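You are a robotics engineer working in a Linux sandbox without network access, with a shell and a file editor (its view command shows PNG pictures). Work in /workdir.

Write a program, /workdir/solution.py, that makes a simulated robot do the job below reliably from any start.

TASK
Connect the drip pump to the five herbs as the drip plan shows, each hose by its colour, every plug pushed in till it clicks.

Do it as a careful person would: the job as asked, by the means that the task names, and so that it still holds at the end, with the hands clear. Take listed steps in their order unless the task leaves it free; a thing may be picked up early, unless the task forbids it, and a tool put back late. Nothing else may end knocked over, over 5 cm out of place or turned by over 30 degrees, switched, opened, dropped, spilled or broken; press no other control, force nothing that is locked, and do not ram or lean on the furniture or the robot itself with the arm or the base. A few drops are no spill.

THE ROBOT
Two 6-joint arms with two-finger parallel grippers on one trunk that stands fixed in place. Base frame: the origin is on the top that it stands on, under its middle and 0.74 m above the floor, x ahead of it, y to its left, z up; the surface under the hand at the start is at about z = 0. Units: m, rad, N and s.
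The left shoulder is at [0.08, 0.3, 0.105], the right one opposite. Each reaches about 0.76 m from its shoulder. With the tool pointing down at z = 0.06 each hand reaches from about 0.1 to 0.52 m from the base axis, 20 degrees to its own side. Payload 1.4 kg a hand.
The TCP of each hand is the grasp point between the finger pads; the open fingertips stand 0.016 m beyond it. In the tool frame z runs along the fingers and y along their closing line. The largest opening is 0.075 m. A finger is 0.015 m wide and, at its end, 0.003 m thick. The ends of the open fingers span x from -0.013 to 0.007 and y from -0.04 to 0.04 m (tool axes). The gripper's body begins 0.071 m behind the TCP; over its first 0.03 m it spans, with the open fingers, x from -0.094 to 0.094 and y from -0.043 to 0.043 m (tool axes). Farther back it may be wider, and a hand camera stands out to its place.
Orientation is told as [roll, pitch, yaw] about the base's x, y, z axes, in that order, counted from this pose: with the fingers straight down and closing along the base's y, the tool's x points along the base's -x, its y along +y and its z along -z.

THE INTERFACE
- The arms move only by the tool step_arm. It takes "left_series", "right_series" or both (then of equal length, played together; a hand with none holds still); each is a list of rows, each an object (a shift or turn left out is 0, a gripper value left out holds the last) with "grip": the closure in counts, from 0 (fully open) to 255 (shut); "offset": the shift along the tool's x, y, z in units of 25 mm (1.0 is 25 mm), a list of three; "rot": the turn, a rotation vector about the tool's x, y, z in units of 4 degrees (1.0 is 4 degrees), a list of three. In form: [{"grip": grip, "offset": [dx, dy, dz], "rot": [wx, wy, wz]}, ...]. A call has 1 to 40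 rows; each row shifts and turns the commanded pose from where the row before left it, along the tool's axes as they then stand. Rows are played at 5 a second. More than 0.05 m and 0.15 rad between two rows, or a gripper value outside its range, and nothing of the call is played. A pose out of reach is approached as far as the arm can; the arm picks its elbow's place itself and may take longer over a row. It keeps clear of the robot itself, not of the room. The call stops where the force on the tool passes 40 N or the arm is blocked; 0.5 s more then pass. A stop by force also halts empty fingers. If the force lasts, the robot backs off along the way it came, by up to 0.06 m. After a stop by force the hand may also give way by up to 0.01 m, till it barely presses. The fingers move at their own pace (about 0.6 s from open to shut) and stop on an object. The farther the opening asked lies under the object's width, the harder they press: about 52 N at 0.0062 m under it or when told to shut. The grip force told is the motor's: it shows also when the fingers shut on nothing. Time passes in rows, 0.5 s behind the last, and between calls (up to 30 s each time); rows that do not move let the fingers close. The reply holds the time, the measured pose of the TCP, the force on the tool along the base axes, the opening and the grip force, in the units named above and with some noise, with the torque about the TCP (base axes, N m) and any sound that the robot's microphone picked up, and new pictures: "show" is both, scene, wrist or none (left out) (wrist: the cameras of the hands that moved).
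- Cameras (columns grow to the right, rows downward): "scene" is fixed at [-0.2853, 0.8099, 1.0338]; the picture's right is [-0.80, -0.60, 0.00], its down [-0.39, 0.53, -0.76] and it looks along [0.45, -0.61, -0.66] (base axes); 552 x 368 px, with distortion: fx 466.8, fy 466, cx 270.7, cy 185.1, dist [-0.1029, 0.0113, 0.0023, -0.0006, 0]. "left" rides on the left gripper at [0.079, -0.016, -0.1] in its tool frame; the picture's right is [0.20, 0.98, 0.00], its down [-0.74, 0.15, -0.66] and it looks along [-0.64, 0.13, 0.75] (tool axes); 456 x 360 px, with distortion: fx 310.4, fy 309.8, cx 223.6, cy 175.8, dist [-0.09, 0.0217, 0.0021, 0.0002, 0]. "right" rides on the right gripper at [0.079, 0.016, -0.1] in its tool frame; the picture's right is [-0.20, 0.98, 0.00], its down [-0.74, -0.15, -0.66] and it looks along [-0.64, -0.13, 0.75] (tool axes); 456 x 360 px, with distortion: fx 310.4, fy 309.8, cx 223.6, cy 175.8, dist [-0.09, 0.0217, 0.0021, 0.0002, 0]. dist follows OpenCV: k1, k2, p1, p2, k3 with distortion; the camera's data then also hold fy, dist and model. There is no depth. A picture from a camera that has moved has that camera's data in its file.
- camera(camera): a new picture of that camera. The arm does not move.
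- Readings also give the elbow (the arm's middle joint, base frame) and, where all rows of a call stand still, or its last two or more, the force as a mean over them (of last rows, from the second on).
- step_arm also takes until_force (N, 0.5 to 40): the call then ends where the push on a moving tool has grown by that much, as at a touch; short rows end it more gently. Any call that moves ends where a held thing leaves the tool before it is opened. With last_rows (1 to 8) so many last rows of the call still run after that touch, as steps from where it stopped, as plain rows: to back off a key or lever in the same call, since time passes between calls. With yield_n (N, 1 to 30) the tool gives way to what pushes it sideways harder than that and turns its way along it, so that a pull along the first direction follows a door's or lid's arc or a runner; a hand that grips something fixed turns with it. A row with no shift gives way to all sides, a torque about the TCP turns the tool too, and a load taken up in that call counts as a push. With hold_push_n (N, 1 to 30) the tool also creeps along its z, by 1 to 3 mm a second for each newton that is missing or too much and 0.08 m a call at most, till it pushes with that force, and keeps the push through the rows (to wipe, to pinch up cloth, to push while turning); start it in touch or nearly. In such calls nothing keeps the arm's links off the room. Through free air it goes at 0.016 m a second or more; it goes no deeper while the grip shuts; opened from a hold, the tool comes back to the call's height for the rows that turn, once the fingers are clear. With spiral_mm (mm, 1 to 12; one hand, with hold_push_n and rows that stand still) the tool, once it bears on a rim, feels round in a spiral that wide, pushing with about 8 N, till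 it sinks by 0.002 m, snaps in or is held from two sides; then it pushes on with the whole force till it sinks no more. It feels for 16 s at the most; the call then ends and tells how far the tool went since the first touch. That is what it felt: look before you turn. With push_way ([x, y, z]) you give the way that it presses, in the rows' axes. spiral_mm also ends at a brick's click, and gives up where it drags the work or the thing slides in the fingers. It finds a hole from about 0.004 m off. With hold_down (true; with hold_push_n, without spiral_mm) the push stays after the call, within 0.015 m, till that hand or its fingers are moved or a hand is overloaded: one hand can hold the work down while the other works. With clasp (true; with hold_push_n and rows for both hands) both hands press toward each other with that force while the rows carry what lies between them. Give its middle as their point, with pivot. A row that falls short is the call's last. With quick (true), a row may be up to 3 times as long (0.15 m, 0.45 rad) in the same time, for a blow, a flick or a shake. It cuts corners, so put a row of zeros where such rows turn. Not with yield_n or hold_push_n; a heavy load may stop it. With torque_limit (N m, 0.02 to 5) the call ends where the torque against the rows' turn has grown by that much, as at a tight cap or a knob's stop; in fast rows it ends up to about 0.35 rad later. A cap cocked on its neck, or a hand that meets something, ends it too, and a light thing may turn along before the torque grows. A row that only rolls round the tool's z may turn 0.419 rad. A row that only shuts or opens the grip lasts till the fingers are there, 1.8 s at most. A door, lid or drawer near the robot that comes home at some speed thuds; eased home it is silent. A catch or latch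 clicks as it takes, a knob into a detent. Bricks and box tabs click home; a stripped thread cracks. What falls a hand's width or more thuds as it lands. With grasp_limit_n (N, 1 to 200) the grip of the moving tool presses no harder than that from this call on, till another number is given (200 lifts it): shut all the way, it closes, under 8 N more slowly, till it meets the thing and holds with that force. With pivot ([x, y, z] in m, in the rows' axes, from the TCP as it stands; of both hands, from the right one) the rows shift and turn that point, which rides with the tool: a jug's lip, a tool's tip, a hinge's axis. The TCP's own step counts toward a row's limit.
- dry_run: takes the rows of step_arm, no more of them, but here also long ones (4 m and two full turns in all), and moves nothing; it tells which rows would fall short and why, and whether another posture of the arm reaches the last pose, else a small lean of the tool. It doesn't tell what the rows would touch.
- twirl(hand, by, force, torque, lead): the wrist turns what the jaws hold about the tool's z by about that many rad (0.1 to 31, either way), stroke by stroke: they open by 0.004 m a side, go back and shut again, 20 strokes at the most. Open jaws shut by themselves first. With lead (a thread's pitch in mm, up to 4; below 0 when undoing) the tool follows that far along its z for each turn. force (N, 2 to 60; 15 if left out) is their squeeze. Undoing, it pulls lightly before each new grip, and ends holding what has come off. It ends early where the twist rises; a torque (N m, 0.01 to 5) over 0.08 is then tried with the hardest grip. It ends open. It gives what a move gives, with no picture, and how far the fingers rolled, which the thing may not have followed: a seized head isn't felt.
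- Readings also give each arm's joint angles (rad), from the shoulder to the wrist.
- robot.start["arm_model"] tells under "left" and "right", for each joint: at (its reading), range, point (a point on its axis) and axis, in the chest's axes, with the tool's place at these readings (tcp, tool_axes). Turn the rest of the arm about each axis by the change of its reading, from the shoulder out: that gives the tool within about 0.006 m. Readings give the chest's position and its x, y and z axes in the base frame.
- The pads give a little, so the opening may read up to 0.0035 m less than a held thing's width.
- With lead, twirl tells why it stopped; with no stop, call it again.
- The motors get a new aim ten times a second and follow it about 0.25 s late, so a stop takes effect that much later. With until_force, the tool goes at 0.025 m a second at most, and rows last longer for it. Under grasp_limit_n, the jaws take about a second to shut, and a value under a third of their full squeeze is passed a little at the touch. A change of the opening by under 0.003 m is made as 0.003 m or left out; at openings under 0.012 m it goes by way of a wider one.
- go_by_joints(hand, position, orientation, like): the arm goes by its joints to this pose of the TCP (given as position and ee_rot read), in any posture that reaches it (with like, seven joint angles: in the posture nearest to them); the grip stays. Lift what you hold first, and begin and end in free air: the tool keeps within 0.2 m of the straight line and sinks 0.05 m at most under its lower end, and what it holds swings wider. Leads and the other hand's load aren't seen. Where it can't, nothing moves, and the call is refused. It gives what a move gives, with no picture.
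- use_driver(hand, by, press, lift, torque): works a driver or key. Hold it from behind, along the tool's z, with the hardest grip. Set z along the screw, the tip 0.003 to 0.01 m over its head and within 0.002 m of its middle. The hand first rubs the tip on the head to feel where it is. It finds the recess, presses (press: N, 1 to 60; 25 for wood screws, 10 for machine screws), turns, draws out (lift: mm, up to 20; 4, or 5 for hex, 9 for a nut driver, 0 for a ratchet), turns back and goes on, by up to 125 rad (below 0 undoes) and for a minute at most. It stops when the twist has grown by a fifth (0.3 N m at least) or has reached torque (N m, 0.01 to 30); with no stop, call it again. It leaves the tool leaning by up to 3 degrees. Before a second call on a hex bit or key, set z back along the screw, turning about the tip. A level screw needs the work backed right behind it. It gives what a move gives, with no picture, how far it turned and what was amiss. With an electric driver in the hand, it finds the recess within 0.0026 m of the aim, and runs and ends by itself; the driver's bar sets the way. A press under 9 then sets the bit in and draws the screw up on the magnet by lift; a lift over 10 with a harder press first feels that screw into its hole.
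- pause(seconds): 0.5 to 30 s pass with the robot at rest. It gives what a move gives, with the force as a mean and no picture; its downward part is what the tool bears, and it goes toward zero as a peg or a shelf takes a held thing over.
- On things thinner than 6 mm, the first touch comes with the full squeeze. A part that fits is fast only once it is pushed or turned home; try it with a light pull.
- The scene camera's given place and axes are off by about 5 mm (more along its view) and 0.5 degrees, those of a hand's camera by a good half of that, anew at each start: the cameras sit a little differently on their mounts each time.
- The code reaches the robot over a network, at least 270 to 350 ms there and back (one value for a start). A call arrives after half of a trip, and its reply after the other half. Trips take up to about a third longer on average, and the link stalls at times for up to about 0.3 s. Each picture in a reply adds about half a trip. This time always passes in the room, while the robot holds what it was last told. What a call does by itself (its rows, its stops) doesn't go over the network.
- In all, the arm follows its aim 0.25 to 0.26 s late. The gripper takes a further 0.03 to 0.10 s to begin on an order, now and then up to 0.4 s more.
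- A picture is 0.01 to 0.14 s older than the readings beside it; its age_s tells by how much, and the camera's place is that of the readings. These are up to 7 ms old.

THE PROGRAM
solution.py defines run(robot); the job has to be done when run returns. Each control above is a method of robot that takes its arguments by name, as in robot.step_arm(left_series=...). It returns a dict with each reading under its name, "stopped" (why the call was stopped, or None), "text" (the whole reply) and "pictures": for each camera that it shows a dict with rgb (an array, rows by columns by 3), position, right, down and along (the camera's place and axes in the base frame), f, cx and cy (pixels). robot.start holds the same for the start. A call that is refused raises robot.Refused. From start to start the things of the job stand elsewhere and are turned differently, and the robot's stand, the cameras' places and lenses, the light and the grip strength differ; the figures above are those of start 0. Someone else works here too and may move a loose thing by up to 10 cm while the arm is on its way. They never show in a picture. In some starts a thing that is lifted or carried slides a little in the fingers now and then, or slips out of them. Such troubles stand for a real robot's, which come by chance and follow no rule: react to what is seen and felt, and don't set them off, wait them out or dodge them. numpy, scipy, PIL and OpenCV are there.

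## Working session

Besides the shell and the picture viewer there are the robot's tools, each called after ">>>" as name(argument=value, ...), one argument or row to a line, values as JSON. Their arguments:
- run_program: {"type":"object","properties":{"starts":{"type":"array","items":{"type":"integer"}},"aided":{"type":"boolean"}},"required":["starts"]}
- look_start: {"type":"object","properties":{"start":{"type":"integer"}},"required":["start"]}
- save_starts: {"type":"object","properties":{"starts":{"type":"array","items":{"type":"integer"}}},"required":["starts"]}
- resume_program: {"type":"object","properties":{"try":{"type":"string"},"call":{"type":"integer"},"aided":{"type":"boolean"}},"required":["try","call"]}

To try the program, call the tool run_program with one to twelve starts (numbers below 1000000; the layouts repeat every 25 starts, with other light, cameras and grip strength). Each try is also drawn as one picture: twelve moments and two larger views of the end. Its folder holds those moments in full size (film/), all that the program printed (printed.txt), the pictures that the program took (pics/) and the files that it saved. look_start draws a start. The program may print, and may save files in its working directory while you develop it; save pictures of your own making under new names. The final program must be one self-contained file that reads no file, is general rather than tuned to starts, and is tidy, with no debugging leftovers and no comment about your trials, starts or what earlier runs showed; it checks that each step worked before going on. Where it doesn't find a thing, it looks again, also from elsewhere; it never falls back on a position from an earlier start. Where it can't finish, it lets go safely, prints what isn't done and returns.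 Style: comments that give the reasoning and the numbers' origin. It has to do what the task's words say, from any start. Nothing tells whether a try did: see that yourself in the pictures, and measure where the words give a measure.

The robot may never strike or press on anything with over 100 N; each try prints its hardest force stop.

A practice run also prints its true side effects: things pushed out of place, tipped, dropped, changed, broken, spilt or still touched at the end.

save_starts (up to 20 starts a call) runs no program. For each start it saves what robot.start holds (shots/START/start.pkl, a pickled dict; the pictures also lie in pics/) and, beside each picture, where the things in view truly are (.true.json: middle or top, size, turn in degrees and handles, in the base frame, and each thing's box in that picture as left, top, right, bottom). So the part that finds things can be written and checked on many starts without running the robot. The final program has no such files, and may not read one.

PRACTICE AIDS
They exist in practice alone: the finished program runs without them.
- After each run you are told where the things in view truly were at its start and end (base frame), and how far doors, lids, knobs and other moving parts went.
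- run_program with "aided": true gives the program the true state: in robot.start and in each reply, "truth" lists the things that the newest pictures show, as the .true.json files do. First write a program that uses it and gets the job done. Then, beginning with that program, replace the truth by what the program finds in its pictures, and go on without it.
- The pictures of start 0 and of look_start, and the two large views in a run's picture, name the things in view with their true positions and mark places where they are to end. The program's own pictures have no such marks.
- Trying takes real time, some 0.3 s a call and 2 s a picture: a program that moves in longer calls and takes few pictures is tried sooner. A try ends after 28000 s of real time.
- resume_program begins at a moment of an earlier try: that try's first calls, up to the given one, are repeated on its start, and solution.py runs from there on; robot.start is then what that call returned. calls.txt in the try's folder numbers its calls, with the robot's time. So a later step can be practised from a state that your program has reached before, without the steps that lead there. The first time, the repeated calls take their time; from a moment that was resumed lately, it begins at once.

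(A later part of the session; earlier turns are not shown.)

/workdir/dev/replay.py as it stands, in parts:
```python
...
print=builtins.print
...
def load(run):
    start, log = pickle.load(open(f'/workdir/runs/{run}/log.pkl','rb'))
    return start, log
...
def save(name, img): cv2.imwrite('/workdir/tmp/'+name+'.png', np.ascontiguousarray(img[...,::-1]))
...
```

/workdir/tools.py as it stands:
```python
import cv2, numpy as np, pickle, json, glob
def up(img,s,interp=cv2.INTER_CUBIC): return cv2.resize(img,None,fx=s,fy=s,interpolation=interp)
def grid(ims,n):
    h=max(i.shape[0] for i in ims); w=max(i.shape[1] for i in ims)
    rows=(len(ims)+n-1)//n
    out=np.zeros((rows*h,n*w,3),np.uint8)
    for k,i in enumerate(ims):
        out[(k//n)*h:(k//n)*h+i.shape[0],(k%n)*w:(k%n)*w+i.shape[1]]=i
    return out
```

```bash
cd /workdir && cat > tmp/pushes.py <<'E'
exec(open('/workdir/dev/replay.py').read())
import sys
run,col=sys.argv[1:3]; t0,t1=map(float,sys.argv[3:5])
start,log=load(run)
for i,r in enumerate(log):
    if t0<=r['time']<=t1:
        T=[(np.round(np.array(t['centre'])*1000).astype(int).tolist(),t.get('tilt')) for t in r.get('truth',[]) if t['name']==col+' plug']
        print(i,'%.0f'%r['time'],r['tag'],T,list(r['pictures']),r['left_finger_gap'],r['right_finger_gap'],[l for l in r['text'].splitlines() if l.startswith('heard')],(r['stopped'] or '')[:40])
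E
python tmp/pushes.py 028_start71 white 738 850 | cut -c1-170; ls runs/028_start71 runs/028_start71/film
```

```text
248 739 low [([419, 80, 50], 91), ([392, -137, 37], 94)] [] 0.0227 0.0145 [] 
249 739 low [([419, 80, 50], 91), ([392, -137, 37], 94)] ['right'] 0.0227 0.0145 [] 
250 742 before [([419, 80, 50], 91), ([402, -138, 50], 94)] [] 0.0227 0.0145 [] 
251 743 before [([419, 80, 50], 91), ([403, -139, 53], 94)] [] 0.0227 0.0145 [] 
252 745 before [([419, 80, 50], 91), ([403, -140, 53], 94)] [] 0.0227 0.0145 [] 
253 751 spiral [([419, 80, 50], 91), ([412, -140, 50], 91)] [] 0.0227 0.0145 [] stopped in row 3 (right hand): it sank a
254 752 spiral [([419, 80, 50], 91), ([412, -140, 50], 91)] [] 0.0227 0.0145 [] 
255 754 push [([419, 80, 50], 91), ([412, -140, 49], 94)] [] 0.0227 0.0145 [] 
256 755 push [([419, 80, 50], 91), ([412, -140, 49], 94)] [] 0.0227 0.0145 [] 
257 757 push [([419, 80, 50], 91), ([412, -140, 49], 94)] [] 0.0227 0.0145 [] 
258 760 push [([419, 80, 50], 91), ([413, -139, 49], 93)] [] 0.0227 0.0147 [] 
259 761 push [([419, 80, 50], 91), ([414, -140, 49], 93)] [] 0.0227 0.0147 [] 
260 764 push [([419, 80, 50], 91), ([415, -140, 49], 92)] [] 0.0227 0.0147 [] 
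261 767 push [([419, 80, 50], 91), ([414, -140, 49], 92)] [] 0.0227 0.0147 [] 
262 768 regrasp [([419, 80, 50], 91), ([414, -141, 51], 88)] [] 0.0227 0.0227 [] 
263 770 regrasp [([419, 80, 50], 91), ([414, -141, 51], 88)] [] 0.0227 0.0227 [] 
264 772 regrasp [([419, 80, 50], 91), ([414, -141, 51], 88)] [] 0.0227 0.0227 [] 
265 773 regrasp [([419, 80, 50], 91), ([414, -141, 51], 88)] [] 0.0227 0.0227 [] 
266 773 regrasp [([419, 80, 50], 91), ([414, -141, 51], 88)] ['right'] 0.0227 0.0227 [] 
267 775 shut [([419, 80, 50], 91), ([414, -139, 50], 89)] [] 0.0227 0.0147 [] 
268 776 push [([419, 80, 50], 91), ([414, -140, 50], 89)] [] 0.0227 0.0147 [] 
269 778 push [([419, 80, 50], 91), ([414, -140, 50], 89)] [] 0.0227 0.0147 [] 
270 779 push [([419, 80, 50], 91), ([414, -140, 50], 89)] [] 0.0227 0.0147 [] 
271 782 push [([419, 80, 50], 91), ([415, -140, 50], 90)] [] 0.0227 0.0147 [] 
272 784 push [([419, 80, 50], 91), ([415, -140, 50], 89)] [] 0.0227 0.0147 [] 
273 787 push [([419, 80, 50], 91), ([415, -140, 51], 89)] [] 0.0227 0.0147 [] 
274 788 push [([419, 80, 50], 91), ([415, -140, 51], 89)] [] 0.0227 0.0147 [] 
275 792 push [([419, 80, 50], 91), ([415, -140, 50], 90)] [] 0.0227 0.0147 [] 
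276 793 push [([419, 80, 50], 91), ([415, -140, 50], 89)] [] 0.0227 0.0147 [] 
277 796 push [([419, 80, 50], 91), ([416, -140, 50], 90)] [] 0.0227 0.0147 [] 
278 799 push [([419, 80, 50], 91), ([416, -140, 50], 90)] [] 0.0227 0.0147 [] 
279 800 push [([419, 80, 50], 91), ([416, -141, 50], 89)] [] 0.0227 0.0227 [] 
280 801 away [([419, 80, 50], 91), ([416, -141, 50], 89)] [] 0.0227 0.0227 [] 
281 805 check [([419, 80, 50], 91), ([416, -141, 50], 89)] ['right'] 0.0227 0.075 [] 
282 810 regrasp [([419, 80, 50], 91), ([416, -141, 50], 89)] [] 0.0227 0.075 [] 
283 815 regrasp [([419, 80, 50], 91), ([416, -141, 50], 89)] [] 0.0227 0.075 [] 
284 816 regrasp [([419, 80, 50], 91), ([416, -141, 50], 89)] [] 0.0227 0.075 [] 
285 818 regrasp [([419, 80, 50], 91), ([416, -141, 50], 89)] [] 0.0227 0.075 [] 
286 820 regrasp [([419, 80, 50], 91), ([415, -141, 50], 90)] [] 0.0227 0.075 [] 
287 822 regrasp [([419, 80, 50], 91), ([415, -141, 50], 90)] [] 0.0227 0.075 [] 
288 823 regrasp [([419, 80, 50], 91), ([415, -141, 50], 90)] [] 0.0227 0.075 [] 
289 823 regrasp [([419, 80, 50], 91), ([415, -141, 50], 90)] ['left'] 0.0227 0.075 [] 
290 825 shut [([419, 80, 50], 91), ([415, -140, 50], 90)] [] 0.015 0.075 [] 
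291 826 push [([419, 80, 50], 91), ([415, -140, 50], 90)] [] 0.015 0.075 [] 
292 828 push [([419, 80, 50], 91), ([415, -140, 50], 90)] [] 0.015 0.075 [] 
293 829 push [([419, 80, 50], 91), ([415, -140, 50], 90)] [] 0.015 0.075 [] 
294 832 push [([419, 80, 50], 91), ([416, -139, 49], 92)] [] 0.0147 0.075 [] 
295 834 push [([419, 80, 50], 91), ([416, -140, 50], 91)] [] 0.0147 0.075 [] 
296 837 push [([419, 80, 50], 91), ([416, -139, 49], 91)] [] 0.0147 0.075 [] 
297 838 push [([419, 80, 50], 91), ([416, -139, 50], 91)] [] 0.0147 0.075 [] 
298 840 push [([419, 80, 50], 91), ([416, -140, 50], 91)] [] 0.0147 0.075 [] stopped in row 2 (left hand): the force 
299 841 push [([419, 80, 50], 91), ([416, -140, 50], 90)] [] 0.0147 0.075 [] 
300 842 push [([419, 80, 50], 91), ([416, -141, 50], 90)] [] 0.0227 0.075 [] 
301 844 away [([419, 80, 50], 91), ([416, -140, 51], 88)] [] 0.0227 0.075 [] 
302 847 check [([419, 80, 50], 91), ([416, -140, 51], 88)] ['left'] 0.075 0.075 [] 
runs/028_start71:
calls.txt
dbg.txt
film
film.png
log.pkl
pics
printed.txt
solution.py

runs/028_start71/film:
00_0s.png
01_40s.png
02_92s.png
03_160s.png
04_231s.png
05_323s.png
06_514s.png
07_708s.png
08_878s.png
09_1027s.png
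10_1265s.png
11_1475s.png
```

```bash
cd /workdir && cat dev/idx.py; python dev/idx.py 028_start71 249,266,281,289,302 3
```

```text
exec(open('/workdir/dev/replay.py').read())
import sys
start,log=load(sys.argv[1]); ims=[]
for i in map(int,sys.argv[2].split(',')):
    r=log[i]
    for name,p in r['pictures'].items():
        im=np.ascontiguousarray(p['rgb'][::-1,::-1])
        cv2.putText(im,f"{i} {r['tag']} {name[0]}",(5,15),0,0.5,(255,255,0),1); ims.append(im)
save('p',grid(ims,int(sys.argv[3]) if len(sys.argv)>3 else 4))
```

View /workdir/tmp/p.png

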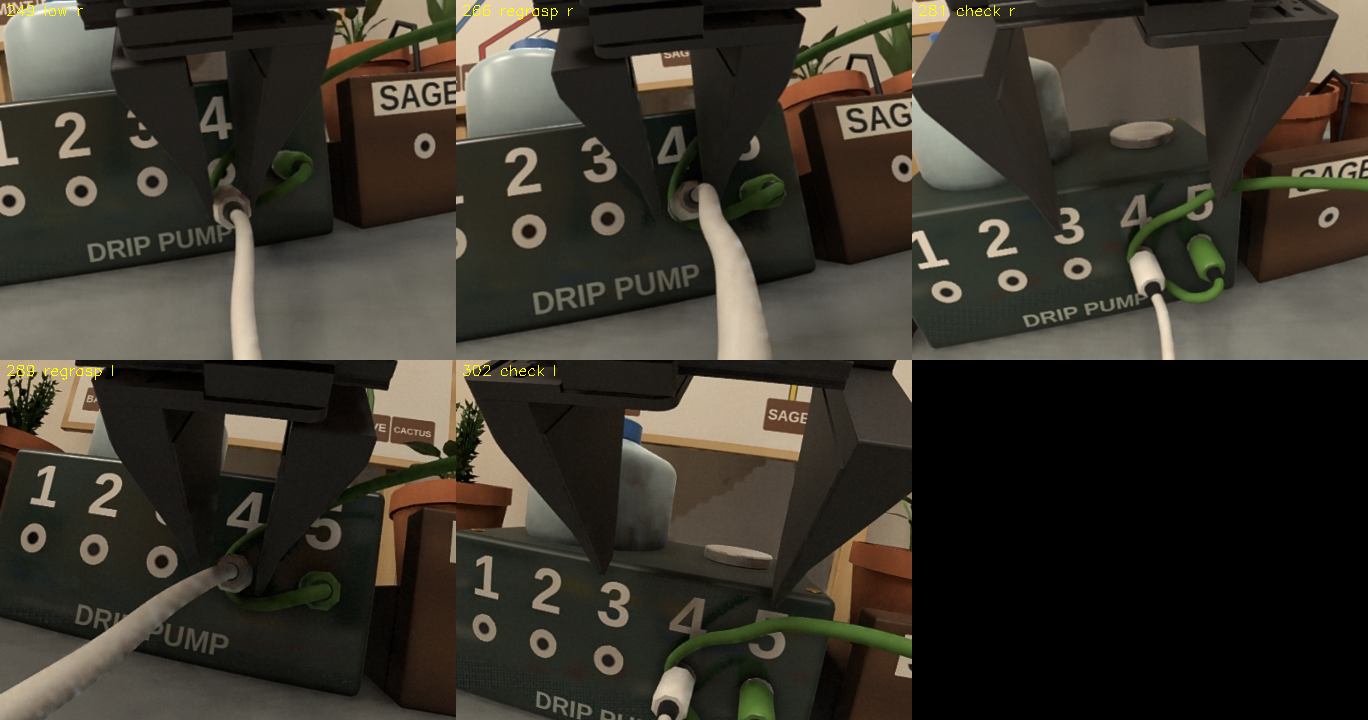

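```bash
cd /workdir && python - <<'E'
exec(open('/workdir/dev/replay.py').read())
start,log=load('028_start71')
for i in range(205,251):
    r=log[i]
    T={t['name']:np.round(np.array(t['centre'])*1000).astype(int).tolist() for t in r.get('truth',[]) if t['name'] in('green hose','white hose')}
    print(i,'%.0f'%r['time'],r['tag'],list(r['pictures']),np.round(np.array(r['right_position'])*1000),np.round(np.array(r['left_position'])*1000),T)
print([t for t in log[240]['truth'] if t['name']=='green hose'])
E
```

```text
205 633 shut [] [ 194. -528.  182.] [293. 216.  29.] {'white hose': [294, 26, 6], 'green hose': [304, -282, 30]}
206 636 carry [] [ 194. -528.  182.] [368.  66.  66.] {'white hose': [307, -15, 17], 'green hose': [304, -282, 30]}
207 638 carry [] [ 194. -528.  182.] [370.  63.  66.] {'white hose': [307, -26, 16], 'green hose': [304, -282, 30]}
208 640 low [] [ 194. -528.  182.] [377.  64.  57.] {'white hose': [309, -26, 14], 'green hose': [304, -282, 30]}
209 640 low ['left'] [ 194. -528.  182.] [377.  64.  57.] {'white hose': [309, -26, 14], 'green hose': [304, -282, 30]}
210 642 before [] [ 194. -528.  182.] [390.  70.  68.] {'white hose': [314, -25, 16], 'green hose': [304, -282, 30]}
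211 644 before [] [ 194. -528.  182.] [388.  71.  67.] {'white hose': [314, -25, 16], 'green hose': [304, -282, 30]}
212 646 before [] [ 194. -528.  182.] [387.  72.  68.] {'white hose': [313, -25, 16], 'green hose': [304, -282, 30]}
213 656 spiral [] [ 194. -528.  182.] [403.  72.  65.] {'white hose': [318, -26, 17], 'green hose': [304, -282, 30]}
214 657 spiral [] [ 194. -528.  182.] [403.  71.  65.] {'white hose': [318, -26, 17], 'green hose': [304, -282, 30]}
215 659 push [] [ 194. -528.  182.] [402.  72.  64.] {'white hose': [318, -26, 15], 'green hose': [304, -282, 30]}
216 660 push [] [ 194. -528.  182.] [403.  72.  65.] {'white hose': [318, -26, 15], 'green hose': [304, -282, 30]}
217 662 push [] [ 194. -528.  182.] [404.  73.  66.] {'white hose': [318, -26, 15], 'green hose': [304, -282, 30]}
218 665 push [] [ 194. -528.  182.] [405.  73.  67.] {'white hose': [318, -27, 16], 'green hose': [304, -282, 30]}
219 666 push [] [ 194. -528.  182.] [409.  73.  68.] {'white hose': [319, -27, 16], 'green hose': [304, -282, 30]}
220 669 push [] [ 194. -528.  182.] [411.  73.  69.] {'white hose': [320, -27, 16], 'green hose': [304, -282, 30]}
221 672 push [] [ 194. -528.  182.] [406.  70.  66.] {'white hose': [320, -27, 17], 'green hose': [304, -282, 30]}
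222 673 push [] [ 194. -528.  182.] [408.  71.  67.] {'white hose': [320, -27, 17], 'green hose': [304, -282, 30]}
223 674 away [] [ 194. -528.  182.] [395.  70. 102.] {'white hose': [320, -27, 17], 'green hose': [304, -282, 30]}
224 679 find [] [ 194. -528.  182.] [196. 553. 196.] {'white hose': [320, -27, 17], 'green hose': [304, -282, 30]}
225 683 find ['right'] [ 318. -204.  142.] [196. 552. 196.] {'white hose': [320, -27, 17], 'green hose': [304, -282, 30]}
226 685 find ['right'] [ 334. -181.  141.] [196. 552. 196.] {'white hose': [320, -27, 17], 'green hose': [304, -282, 30]}
227 692 hover ['right'] [ 373. -164.   60.] [196. 552. 196.] {'white hose': [320, -27, 17], 'green hose': [304, -282, 30]}
228 695 hover ['right'] [ 326. -122.   65.] [196. 552. 196.] {'white hose': [320, -27, 17], 'green hose': [304, -282, 30]}
229 697 hose [] [ 328. -116.   32.] [196. 552. 196.] {'white hose': [320, -27, 17], 'green hose': [304, -282, 30]}
230 697 hose ['right'] [ 328. -116.   32.] [196. 552. 196.] {'white hose': [320, -27, 17], 'green hose': [304, -282, 30]}
231 700 hose [] [ 326. -118.   16.] [196. 552. 196.] {'white hose': [320, -27, 17], 'green hose': [304, -282, 30]}
232 701 hose [] [ 330. -115.   16.] [196. 552. 196.] {'white hose': [320, -26, 17], 'green hose': [304, -282, 30]}
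233 702 hose [] [ 330. -115.   16.] [196. 552. 196.] {'white hose': [320, -26, 17], 'green hose': [304, -282, 30]}
234 705 put [] [224. -53.  36.] [196. 552. 196.] {'white hose': [261, 23, 26], 'green hose': [304, -282, 30]}
235 707 put [] [228. -52.  16.] [196. 552. 196.] {'white hose': [262, 23, 29], 'green hose': [304, -282, 30]}
236 708 put [] [234. -48.  16.] [196. 552. 196.] {'white hose': [262, 23, 28], 'green hose': [304, -282, 30]}
237 709 away [] [226. -49.  45.] [196. 552. 196.] {'white hose': [259, 22, 33], 'green hose': [304, -282, 30]}
238 716 find ['right'] [ 252. -160.  141.] [196. 552. 196.] {'white hose': [254, -16, 23], 'green hose': [305, -283, 26]}
239 721 hover ['right'] [ 253. -217.   69.] [196. 552. 196.] {'white hose': [254, -16, 23], 'green hose': [305, -283, 26]}
240 724 near [] [ 261. -210.   42.] [196. 552. 196.] {'white hose': [254, -16, 23], 'green hose': [305, -283, 26]}
241 724 near ['right'] [ 261. -210.   42.] [196. 552. 196.] {'white hose': [254, -16, 23], 'green hose': [305, -283, 26]}
242 727 down [] [ 259. -212.   24.] [196. 552. 196.] {'white hose': [254, -16, 23], 'green hose': [305, -283, 26]}
243 728 shut [] [ 259. -212.   24.] [196. 552. 196.] {'white hose': [254, -16, 23], 'green hose': [305, -282, 27]}
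244 730 shut [] [ 259. -212.   24.] [196. 552. 196.] {'white hose': [254, -16, 22], 'green hose': [305, -282, 27]}
245 734 carry [] [ 376. -153.   44.] [196. 552. 196.] {'white hose': [290, -25, 22], 'green hose': [353, -259, 68]}
246 736 carry [] [ 378. -152.   44.] [196. 552. 196.] {'white hose': [290, -25, 22], 'green hose': [355, -257, 70]}
247 737 low [] [ 387. -147.   39.] [196. 552. 196.] {'white hose': [293, -24, 23], 'green hose': [365, -251, 69]}
248 739 low [] [ 388. -143.   40.] [196. 552. 196.] {'white hose': [294, -24, 23], 'green hose': [367, -248, 70]}
249 739 low ['right'] [ 388. -143.   40.] [196. 552. 196.] {'white hose': [294, -24, 23], 'green hose': [367, -248, 70]}
250 742 before [] [ 398. -145.   53.] [196. 552. 196.] {'white hose': [300, -26, 26], 'green hose': [375, -248, 77]}
[{'name': 'green hose', 'centre': [0.305, -0.283, 0.026], 'corners': [[0.398, -0.38, 0.05], [0.397, -0.179, 0.051], [0.263, -0.231, 0.012], [0.27, -0.347, 0.015]], 'top_z': 0.051}]
```

```bash
cd /workdir && cat > dev/f.sh <<'E'
#!/bin/sh
grep -vE "^(     F|      settle|    ring|   (expect|ring|now|seen|near|miss|fit|pressed|out lag|no route|tight|not adm|in hand|slid|regrasp miss)|plan|plugs|fit)" /workdir/runs/$1/dbg.txt | sed -E 's/ pitch -?0.0 q 0.00//g; s/ seat \[[^]]*\]//; s/ skew -?0.0//; s/ twist \[[^]]*\] F \[[^]]*\]//; s/  +/ /g' | cut -c1-130 | uniq
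E
chmod +x dev/f.sh; dev/f.sh 028_start52 | head -130
```

```text
open 9 green t 131
 found green [ 313. -206. 8.] yaw -75 match 0.61 0.07 0.37 moved 29
open 0 blue t 142
 found blue [ 419. -105. 8.] yaw -82 match 0.94 0.47 0.46 moved 1
 tug left blue [398. 5. 3.] yaw -83 tilt 15.0 roll 12
 gap 0.0047 to blue [240. 60. 8.] yaw -90
 found blue [231. -58. 8.] yaw -91 match 0.91 0.51 0.69 moved 101
socket 7 white t 183
 found white [257. 238. 8.] yaw 96 match 0.87 0.36 0.50 moved 4
 take left tilt 7.3 roll 0 onward white [240. 270. 8.] yaw 45 t 186
 spiral sank tip [11.4 0.1 -3.5] heard: snap [ 8.5 -0.1 1.3]
socket 3 white t 246
 found white [ 348. -152. 8.] yaw -69 match 0.88 0.32 0.35 moved 17
 take left tilt 41.0 roll 0 onward None t 260
 spiral None tip [ 6.2 0.2 -1.8] [ 3. -0.3 -0.5]
 spiral sank tip [ 7.2 1. -2.8] [ 8.5 -0.3 -3. ]
socket 5 blue t 340
 found blue [374. 380. 8.] yaw 69 match 0.87 0.24 0.49 moved 41
 take left tilt 22.0 roll -12 onward blue [345. 390. 8.] yaw 60 t 344
 spiral sank tip [ 7.9 -0. 1.3] heard: snap [ 5. -0.1 0.8]
socket 0 blue t 391
 found blue [247. 6. 8.] yaw -93 match 0.90 0.56 0.68 moved 23
 take left tilt 41.0 roll 0 onward None t 395
 spiral sank tip [12.1 -0.1 -2.1] heard: snap [5.5 0. 1.4]
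socket 9 green t 436
 found green [ 310. -210. 8.] yaw -81 match 0.88 0.55 0.74 moved 5
 take right tilt 22.0 roll 0 onward green [ 345. -225. 8.] yaw -45 t 446
 spiral sank tip [ 9.7 0.3 -1.2] heard: snap [4.8 0. 1.1]
socket 4 green t 494
 found green [273. 103. 8.] yaw 89 match 0.90 0.57 0.69 moved 64
 take right tilt 41.0 roll 0 onward None t 506
 spiral sank tip [14. -1.1 -1.2] heard: snap [6.7 0. 0.1]
socket 6 red t 552
 found red [324. 123. 8.] yaw 98 match 0.68 0.01 0.31 moved 51
 take left tilt 22.0 roll 0 rev hand over red [240. 375. 8.] yaw 105 t 569
Trying again: the left arm stopped in row 12 (left hand): the force on the tool passed its limit at 45 N (the readings are from af
 found red [301. 213. 8.] yaw 117 match 0.82 0.06 0.51 moved 173
 located red [300. 214. 9.] yaw 115 pitch -3.6 q 0.00 [0.8 0.8 0.86] ERR [1. 2. 0.] pitch 1.4
 take left tilt 22.0 roll 0 rev hand over red [270. 330. 8.] yaw 90 t 644
 found red [265. 326. 8.] yaw 106 match 0.90 0.33 0.53 moved 7
 located red [263. 325. 10.] yaw 102 pitch -6.6 q 0.00 [0.89 0.85 0.87] ERR [1. 3. 1.] pitch -1.6
 take left tilt 22.0 roll 0 onward red [240. 360. 8.] yaw 75 t 691
 spiral sank tip [ 9.4 1.8 -1. ] [ 4. -0.1 2.9]
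socket 2 red t 787
 found red [ 403. -101. 8.] yaw -63 match 0.82 0.00 0.61 moved 136
 tug right red [352. -28. 3.] yaw 119 tilt 15.0 roll -12
 tug right red [306. 53. 3.] yaw 118 tilt 15.0 roll 0
 gap 0.0038 to red [180. 120. 8.] yaw 120
 found red [366. -66. 8.] yaw -40 match 0.64 0.00 0.38 moved 81
 take right tilt 41.0 roll 0 onward None t 863
Trying again: the right arm stopped in row 5 (right hand): the arm was blocked; the commanded pose is now the measured one.
 found red [328. -19. 8.] yaw -41 match 0.84 0.07 0.68 moved 20
 located red [326. -17. 11.] yaw -40 pitch -1.8 q 0.00 [0.84 0.38 0.48] ERR [-1. 1. 2.] pitch -4.8
 take right tilt 22.0 roll 0 onward red [330. 15. 8.] yaw 0 t 911
 spiral None tip [-1.7 -5.6 -3.1] [ 1.9 0.6 -2. ]
 spiral None tip [ 2.4 -8. -1.8] [2.4 0.8 1.2]
 spiral None tip [-6.6 -5.5 -2.9] [2.8 1.5 2.1]
Trying again: the red plug sits badly in the fingers.
 found red [344. -4. 8.] yaw -30 match 0.91 0.42 0.49 moved 4
 located red [342. -5. 11.] yaw -32 pitch 1.3 q 0.00 [0.89 0.91 0.59] ERR [0. 0. 1.] pitch -3.7
 take right tilt 41.0 roll 0 onward None t 1068
Trying again: the red plug sits badly in the fingers.
 found red [343. 14. 8.] yaw -24 match 0.90 0.47 0.46 moved 2
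 located red [342. 14. 11.] yaw -26 pitch 1.4 q 0.00 [0.88 0.9 0.71] ERR [0. 0. 1.] pitch -3.6
 take right tilt 22.0 roll 0 onward red [345. 45. 8.] yaw 0 t 1114
 spiral sank tip [ 8.5 -0.2 -0.4] [ 7.4 1.7 -0.9]
socket 8 yellow t 1169
 not found; hose ends at [ 153. -109. 3.] 33
 check 8 yellow [ 406. -179. 50.] yaw 0 pitch -0.5 q 0.21 out 8.1 share 0.00 ERR [263. 57. 42.] pitch -0.5
 tug right yellow [ 148. -160. 3.] yaw 94 tilt 15.0 roll 0
 gap 0.0052 to yellow [ 180. -225. 8.] yaw 90
 found yellow [ 176. -305. 8.] yaw 96 match 0.72 0.43 0.00 moved 134
 take right tilt 22.0 roll 12 onward yellow [ 225. -255. 8.] yaw 75 t 1244
 spiral sank tip [-6.1 -2.6 -1.8] [ 2.3 -4.2 -1.7]
 gap 0.0
Trying again: the fingers did not close on the yellow plug alone.
 check 8 yellow [ 411. -178. 50.] yaw -0 pitch 0.3 q 0.23 out 3.3 share 0.00 ERR [22. 13. 41.] pitch 3.3
Trying again: the yellow plug has dropped out of its socket.
 found yellow [ 397. -188. 8.] yaw -167 match 0.95 0.78 0.46 moved 52
 located yellow [ 394. -188. 12.] yaw -170 pitch 2.2 q 0.00 [0.95 0.92] ERR [-2. 2. 3.] pitch 5.2
 take right tilt 41.0 roll 0 rev hand over yellow [ 300. -270. 8.] yaw -90 t 1342
 found yellow [ 300. -271. 8.] yaw -146 match 0.94 0.66 0.33 moved 1
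 located yellow [ 296. -271. 12.] yaw -144 pitch -3.9 q 0.00 [0.91 0.91 0.92] ERR [-0. -0. 2.] pitch 3.1
 take right tilt 22.0 roll 0 rev hand over yellow [ 285. -270. 8.] yaw -75 t 1381
 found yellow [ 272. -287. 8.] yaw -149 match 0.92 0.64 0.27 moved 21
 located yellow [ 268. -287. 13.] yaw -147 pitch -3.2 q 0.00 [0.88 0.91 0.92] ERR [-1. -1. 3.] pitch 3.8
 take right tilt 22.0 roll 0 rev hand over yellow [ 225. -315. 8.] yaw -90 t 1418
 found yellow [ 202. -332. 8.] yaw -159 match 0.93 0.65 0.36 moved 29
 take right tilt 22.0 roll -12 rev hand over yellow [ 270. -285. 8.] yaw -90 t 1450
 found yellow [ 272. -294. 8.] yaw -143 match 0.94 0.64 0.40 moved 10
 located yellow [ 268. -294. 14.] yaw -139 pitch -4.7 q 0.00 [0.91 0.9 0.91] ERR [-1. -0. 3.] pitch 2.3
 take right tilt 22.0 roll 0 rev hand over yellow [ 255. -315. 8.] yaw -90 t 1487
 found yellow [ 252. -322. 8.] yaw -147 match 0.93 0.63 0.41 moved 8
 located yellow [ 247. -321. 14.] yaw -144 pitch -3.4 q 0.00 [0.89 0.9 0.92] ERR [-1. -0. 4.] pitch 3.6
 take right tilt 25.4 roll 0 rev hand over yellow [ 240. -300. 8.] yaw -90 t 1526
 found yellow [ 221. -317. 8.] yaw -150 match 0.93 0.63 0.31 moved 26
 located yellow [ 215. -316. 16.] yaw -146 pitch 0.3 q 0.00 [0.89 0.92] ERR [-1. -0. 6.] pitch 7.3
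 take right tilt 21.7 roll 0 rev hand over yellow [ 225. -300. 8.] yaw -90 t 1562
socket 1 yellow t 1589
 found yellow [98. 88. 8.] yaw 80 match 0.82 0.44 0.42 moved 90
 take right tilt 22.0 roll 0 onward yellow [180. 75. 8.] yaw 75 t 1598
 spiral sank tip [ 7.5 0.2 -3.5] [ 8.2 -0.6 -2.7]
 check 9 green [ 414. -277. 50.] yaw -1 pitch -0.8 q 0.56 out 0.2 share 0.92 ERR [ 2. 1. -0.] pitch -1.8
 check 4 green [414. -80. 50.] yaw 0 pitch -0.6 q 0.62 out 0.5 share 0.94 ERR [ 1. 0. -0.] pitch -1.6
 check 3 white [413. -39. 50.] yaw -1 pitch -0.3 q 0.73 out 1.6 share 0.83 ERR [1. 1. 1.] pitch -2.3
 check 2 red [414. 1. 50.] yaw -1 pitch -0.8 q 0.57 out 0.0 share 0.94 ERR [ 1. 1. -0.] pitch -1.8
 check 1 yellow [415. 41. 50.] yaw 0 pitch 0.1 q 0.64 out -0.8 share 0.92 ERR [2. 1. 0.] pitch -0.9
 check 0 blue [414. 81. 50.] yaw 0 pitch -0.6 q 0.65 out 0.5 share 0.95 ERR [ 2. 1. -0.] pitch -1.6
 check 7 white [415. 181. 50.] yaw 1 pitch 0.1 q 0.70 out -0.9 share 0.74 ERR [2. 1. 0.] pitch -0.9
 check 6 red [415. 280. 50.] yaw 1 pitch -1.0 q 0.59 out -0.3 share 0.95 ERR [ 1. -0. -0.] pitch -2.0
 check 5 blue [416. 380. 50.] yaw 1 pitch -0.2 q 0.62 out -1.5 share 0.91 ERR [3. 0. 0.] pitch -1.2
socket 7 white t 1698
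socket 3 white t 1698
socket 5 blue t 1698
socket 0 blue t 1698
socket 9 green t 1698
socket 4 green t 1698
socket 6 red t 1698
socket 2 red t 1698
socket 8 yellow t 1698
 not found; hose ends at [ 204. -248. 3.] 98
 check 8 yellow [ 406. -179. 50.] yaw -0 pitch -0.4 q 0.21 out 8.0 share 0.00 ERR [246. 78. 40.] pitch 6.6
 tug left yellow [ 206. -188. 3.] yaw -100 tilt 15.0 roll 12
 gap 0.0052 to yellow [ 180. -120. 8.] yaw -105
 found yellow [ 127. -204. 8.] yaw 155 match 0.61 0.51 0.00 moved 67
 located yellow [ 120. -195. 19.] yaw 131 pitch 19.7 q 0.00 [0.7 0.71] ERR [ 0. 2. 10.] pitch 26.7
 tug left yellow [ 159. -164. 3.] yaw -97 tilt 15.0 roll 0
 gap 0.0053 to yellow [ 180. -120. 8.] yaw -105
 found yellow [ 83. -189. 8.] yaw 133 match 0.92 0.76 0.53 moved 67
 located yellow [ 81. -184. 18.] yaw 129 pitch 2.2 q 0.00 [0.89 0.9 ] ERR [-1. 1. 8.] pitch 9.2
```

```bash
cd /workdir && dev/f.sh 028_start52 | sed -n '131,175p' | grep -v "^ check [0-79]"; echo ======; dev/f.sh 028_start61 | grep -v "^ check" | head -110
```

```text
 tug left yellow [ 128. -167. 3.] yaw -114 tilt 15.0 roll 0
 gap 0.0053 to yellow [ 180. -150. 8.] yaw -120
 found yellow [ 132. -205. 8.] yaw 155 match 0.94 0.79 0.49 moved 38
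 take right tilt 7.3 roll 22 rev hand over yellow [240. 135. 8.] yaw 135 t 1969
 found yellow [ 73. -57. 8.] yaw 173 match 0.92 0.74 0.57 moved 255
 located yellow [ 66. -65. 21.] yaw 152 pitch -27.6 q 0.00 [0.89 0.81] ERR [-0. 0. 7.] pitch -2.6
 take right tilt 41.0 roll 0 onward yellow [180. -15. 8.] yaw 120 t 2065
 spiral None tip [ 5.1 0.5 -1.7] [ 3.4 -1.1 2.1]
 spiral sank tip [ 4. -1.3 -4.3] [6.5 2.3 0. ]
socket 1 yellow t 2192
 check 8 yellow [ 411. -179. 50.] yaw -1 pitch -0.4 q 0.65 out 3.0 share 0.95 ERR [1. 1. 1.] pitch -3.4
socket 7 white t 2233
socket 3 white t 2233
socket 5 blue t 2233
socket 0 blue t 2233
socket 9 green t 2233
socket 4 green t 2233
socket 6 red t 2233
socket 2 red t 2233
socket 8 yellow t 2233
 check 8 yellow [ 411. -179. 50.] yaw -1 pitch -0.3 q 0.67 out 3.3 share 0.96 ERR [1. 1. 1.] pitch -3.3
Trying again: the yellow plug does not click.
 check 8 yellow [ 415. -180. 50.] yaw -0 pitch -0.7 q 0.65 out -1.3 share 0.98 ERR [ 2. 0. -0.] pitch 0.3
socket 1 yellow t 2284
 check 8 yellow [ 416. -180. 50.] yaw -0 pitch -0.7 q 0.63 out -1.9 share 0.97 ERR [3. 0. 0.] pitch 0.3
All five hoses are connected as the plan shows.
======
socket 6 red t 121
 found red [361. 306. 8.] yaw 92 match 0.90 0.47 0.49 moved 1
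 take left tilt 22.0 roll -12 onward red [315. 375. 8.] yaw 75 t 131
 spiral sank tip [ 4.2 -0. 0.8] [ 6.2 -0.6 2.4]
socket 2 red t 217
 found red [346. -45. 8.] yaw -70 match 0.89 0.54 0.46 moved 15
 take left tilt 41.0 roll 0 onward None t 222
 spiral None tip [ 7.3 0.7 -2.5] [ 6.2 -2.2 -0.3]
socket 9 green t 284
 found green [ 305. -141. 8.] yaw -87 match 0.87 0.63 0.59 moved 2
 take right tilt 22.0 roll 0 rev hand over green [ 255. -330. 8.] yaw -90 t 298
 found green [ 236. -332. 8.] yaw -92 match 0.89 0.65 0.31 moved 19
 take right tilt 22.0 roll 0 onward green [ 240. -405. 8.] yaw -90 t 326
 spiral sank tip [14.2 -1. -2.6] heard: snap [ 5.2 -0.3 0.6]
socket 4 green t 378
 found green [304. 113. 8.] yaw 63 match 0.57 0.69 0.68 moved 106
 take right tilt 41.0 roll 0 onward None t 385
 gap 0.0
Trying again: the fingers did not close on the green plug alone.
 found green [317. 142. 8.] yaw 73 match 0.87 0.56 0.69 moved 31
 located green [317. 141. 10.] yaw 73 pitch -0.5 q 0.00 [0.85 0.89 0.88] ERR [ 2. -5. 1.] pitch -0.5
 take right tilt 22.0 roll 0 onward green [345. 135. 8.] yaw 75 t 436
Trying again: the green plug sits badly in the fingers.
 found green [419. 85. 8.] yaw 13 match 0.97 0.44 0.62 moved 137
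 located green [393. 27. 56.] yaw 8 pitch 2.7 q 0.00 [0.81 0.84] ERR [ 3. -6. -1.] pitch -3.3
 take left tilt 43.7 roll 30 onward green [300. -60. 8.] yaw -60 t 504
Trying again: the left arm stopped in row 18 (left hand): the held thing left the tool; the commanded pose is now the measured one
 not found; hose ends at [391. 69. 3.] 166
 tug left green [314. 35. 3.] yaw -100 tilt 15.0 roll 0
 tug left green [306. -3. 3.] yaw -108 tilt 15.0 roll 0
 gap 0.0054 to green [180. -75. 8.] yaw -105
 found green [271. 17. 8.] yaw 58 match 0.82 0.44 0.49 moved 29
 located green [266. 18. 14.] yaw 42 pitch -22.6 q 0.00 [0.86 0.85 0.87] ERR [ 1. -4. 2.] pitch -2.6
 take left tilt 0.0 roll 0 onward green [300. 0. 8.] yaw -60 t 653
 spiral sank tip [ 8.1 0.4 -4.8] [ 8.7 -1.8 -3.5]
socket 5 blue t 720
 found blue [260. 230. 8.] yaw 82 match 0.91 0.46 0.45 moved 2
 take left tilt 7.3 roll 0 onward blue [255. 270. 8.] yaw 45 t 724
 spiral sank tip [ 7.4 0.4 -4.2] [6.9 2.3 1.1]
socket 0 blue t 820
 found blue [215. 65. 8.] yaw -92 match 0.88 0.69 0.29 moved 95
 take left tilt 41.0 roll 0 onward None t 828
 spiral None tip [9.6 2.3 0.3] [2.1 2.8 2.5]
 spiral sank tip [10.6 2.7 0.7] [ 3.5 -0.1 0. ]
socket 7 white t 929
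 not found; hose ends at [199. 181. 3.] 31
 tug left white [188. 230. 3.] yaw -71 tilt 15.0 roll 0
 gap 0.0051 to white [180. 345. 8.] yaw -75
 found white [166. 445. 8.] yaw 100 match 0.88 0.44 0.51 moved 159
 take left tilt 41.0 roll 0 onward None t 1019
 spiral sank tip [11.3 -0. 0.7] heard: snap [5.5 0.1 0.7]
socket 3 white t 1058
 found white [ 212. -104. 8.] yaw -80 match 0.87 0.59 0.43 moved 23
 take left tilt 41.0 roll 0 onward None t 1062
 spiral None tip [-2.5 1.9 -7.7] [ 3. -0.7 -2.2]
 spiral None tip [ 6.1 2.5 -3.3] [ 5.7 0.5 -1.4]
socket 8 yellow t 1153
 not found; hose ends at [ 149. -101. 3.] 30
 tug left yellow [ 145. -152. 3.] yaw -94 tilt 15.0 roll 0
 gap 0.0051 to yellow [ 180. -210. 8.] yaw -90
Trying again: the left arm has no clear way.
 not found; hose ends at [ 145. -236. 3.] 123
 tug left yellow [ 142. -176. 3.] yaw -96 tilt 15.0 roll 0
 gap 0.0051 to yellow [ 180. -120. 8.] yaw -90
 found yellow [ 179. -224. 8.] yaw -90 match 0.93 0.71 0.53 moved 49
 take left tilt 41.0 roll 0 onward None t 1380
Trying again: the yellow plug sits badly in the fingers.
 found yellow [ 347. -146. 8.] yaw -17 match 0.93 0.56 0.55 moved 11
 located yellow [ 345. -146. 8.] yaw -18 pitch -0.1 q 0.00 [0.91 0.93 0.9 ] ERR [ 0. -7. 0.] pitch -2.1
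 take right tilt 22.0 roll 0 onward yellow [ 345. -120. 8.] yaw -15 t 1437
 spiral sank tip [ 8.1 -0.3 0.7] [ 4.5 -0.9 0.7]
socket 1 yellow t 1500
 found yellow [145. 187. 8.] yaw 105 match 0.95 0.78 0.61 moved 9
 take right tilt 41.0 roll 0 onward None t 1504
Trying again: the yellow plug sits badly in the fingers.
 found yellow [309. 148. 8.] yaw 52 match 0.93 0.46 0.33 moved 69
 located yellow [308. 147. 10.] yaw 52 pitch -3.6 q 0.00 [0.93 0.92 0.7 ] ERR [ 3. -4. 0.] pitch -1.6
 take left tilt 22.0 roll 0 onward yellow [345. 120. 8.] yaw 15 t 1558
 spiral sank tip [-8.4 11. -5.1] [ 3.3 4.3 -1.2]
 spiral None tip [-3.1 10.2 -7.1] [ 6.1 1.7 -5. ]
 spiral None tip [-3.9 9.4 -9.9] [ 3.6 1.4 -5.3]
 spiral None tip [-4.2 10. -7.7] [ 2.2 0.2 -2.3]
 spiral sank tip [-5.3 9.6 -1.8] [ 1.1 2.2 -0.8]
Trying again: the yellow plug does not find its hole.
 found yellow [303. 164. 8.] yaw 58 match 0.93 0.69 0.49 moved 85
 located yellow [302. 164. 10.] yaw 57 pitch -3.9 q 0.00 [0.93 0.92 0.94] ERR [ 2. -4. 1.] pitch -2.9
 take right tilt 41.0 roll 0 onward None t 1755
 spiral sank tip [ 5.6 -0.4 0.5] [ 7.2 0.7 -3.6]
All five hoses are connected as the plan shows.
```

```bash
cd /workdir && cat > tmp/badly.py <<'E'
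exec(open('/workdir/dev/replay.py').read())
import sys
ims=[]
for d in sorted(glob.glob(f'/workdir/runs/{sys.argv[1]}_*')):
    run=d.split('/')[-1]
    if 'sits badly' not in open(d+'/dbg.txt').read(): continue
    start,log=load(run)
    for i,r in enumerate(log[:-1]):
        if r['tag']=='low' and r['pictures'] and log[i+1]['tag']!='before':
            for name,p in r['pictures'].items():
                im=np.ascontiguousarray(p['rgb'][::-1,::-1])
                cv2.putText(im,f"{run} {i} t{r['time']:.0f} {name[0]}",(5,15),0,0.5,(255,255,0),1); ims.append(im)
save('p',grid(ims,4))
E
python tmp/badly.py 028; grep -B4 -h "sits badly" runs/028_*/dbg.txt | grep -E "in hand" | cut -c1-150
```

```text
   in hand seat [ 5.6 -0.  12.8] tilt 37.3 skew 0.1 roll 0 q 0.54 turned 0.6 q 0.55 ERR [ 2. -5. -1.] pitch -2.3
   in hand seat [12.8  1.4 12.1] tilt 44.6 skew -0.3 roll 0 q 0.32 turned 1.0 q 0.34 ERR [-7.  5. -1.] pitch -32.2
   in hand seat [ 1.  -0.1  9.7] tilt 36.9 skew 0.0 roll 0 q 0.46 turned 0.5 q 0.46 ERR [1. 0. 1.] pitch 0.2
   in hand seat [ 2.6  0.7 13.5] tilt 37.3 skew 0.1 roll 0 q 0.49 turned 2.6 q 0.49 ERR [3. 2. 1.] pitch 0.3
   in hand seat [-2.3 -0.2  9.3] tilt 40.9 skew 0.3 roll 0 q 0.36 turned 13.1 q 0.46 ERR [ 9. -1. -5.] pitch -20.1
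   in hand seat [ 2.5  0.3 12.1] tilt 41.4 skew -0.1 roll 0 q 0.33 turned 14.4 q 0.46 ERR [-2. -7. -5.] pitch -21.0
   in hand seat [ 5.1  0.  13.2] tilt 38.3 skew -0.2 roll 0 q 0.57 turned -2.1 q 0.58 ERR [-0. -5.  3.] pitch 2.9
   in hand seat [ 3.3 -0.8 14.5] tilt 36.5 skew 0.4 roll 0 q 0.50 turned -4.9 q 0.53 ERR [ 6. -7. -1.] pitch -0.2
   in hand seat [ 2.3  0.  12.9] tilt 37.7 skew 0.3 roll 0 q 0.56 turned -0.7 q 0.57 ERR [-1.  2.  0.] pitch -0.9
   in hand seat [ 1.1  0.6 13.1] tilt 41.1 skew 0.0 roll 0 q 0.43 turned 5.1 q 0.47 ERR [-2.  7. -3.] pitch -8.7
   in hand seat [ 2.5  0.1 12.3] tilt 41.4 skew -0.3 roll 0 q 0.36 turned 11.5 q 0.44 ERR [ 4.  4. -4.] pitch -14.8
```

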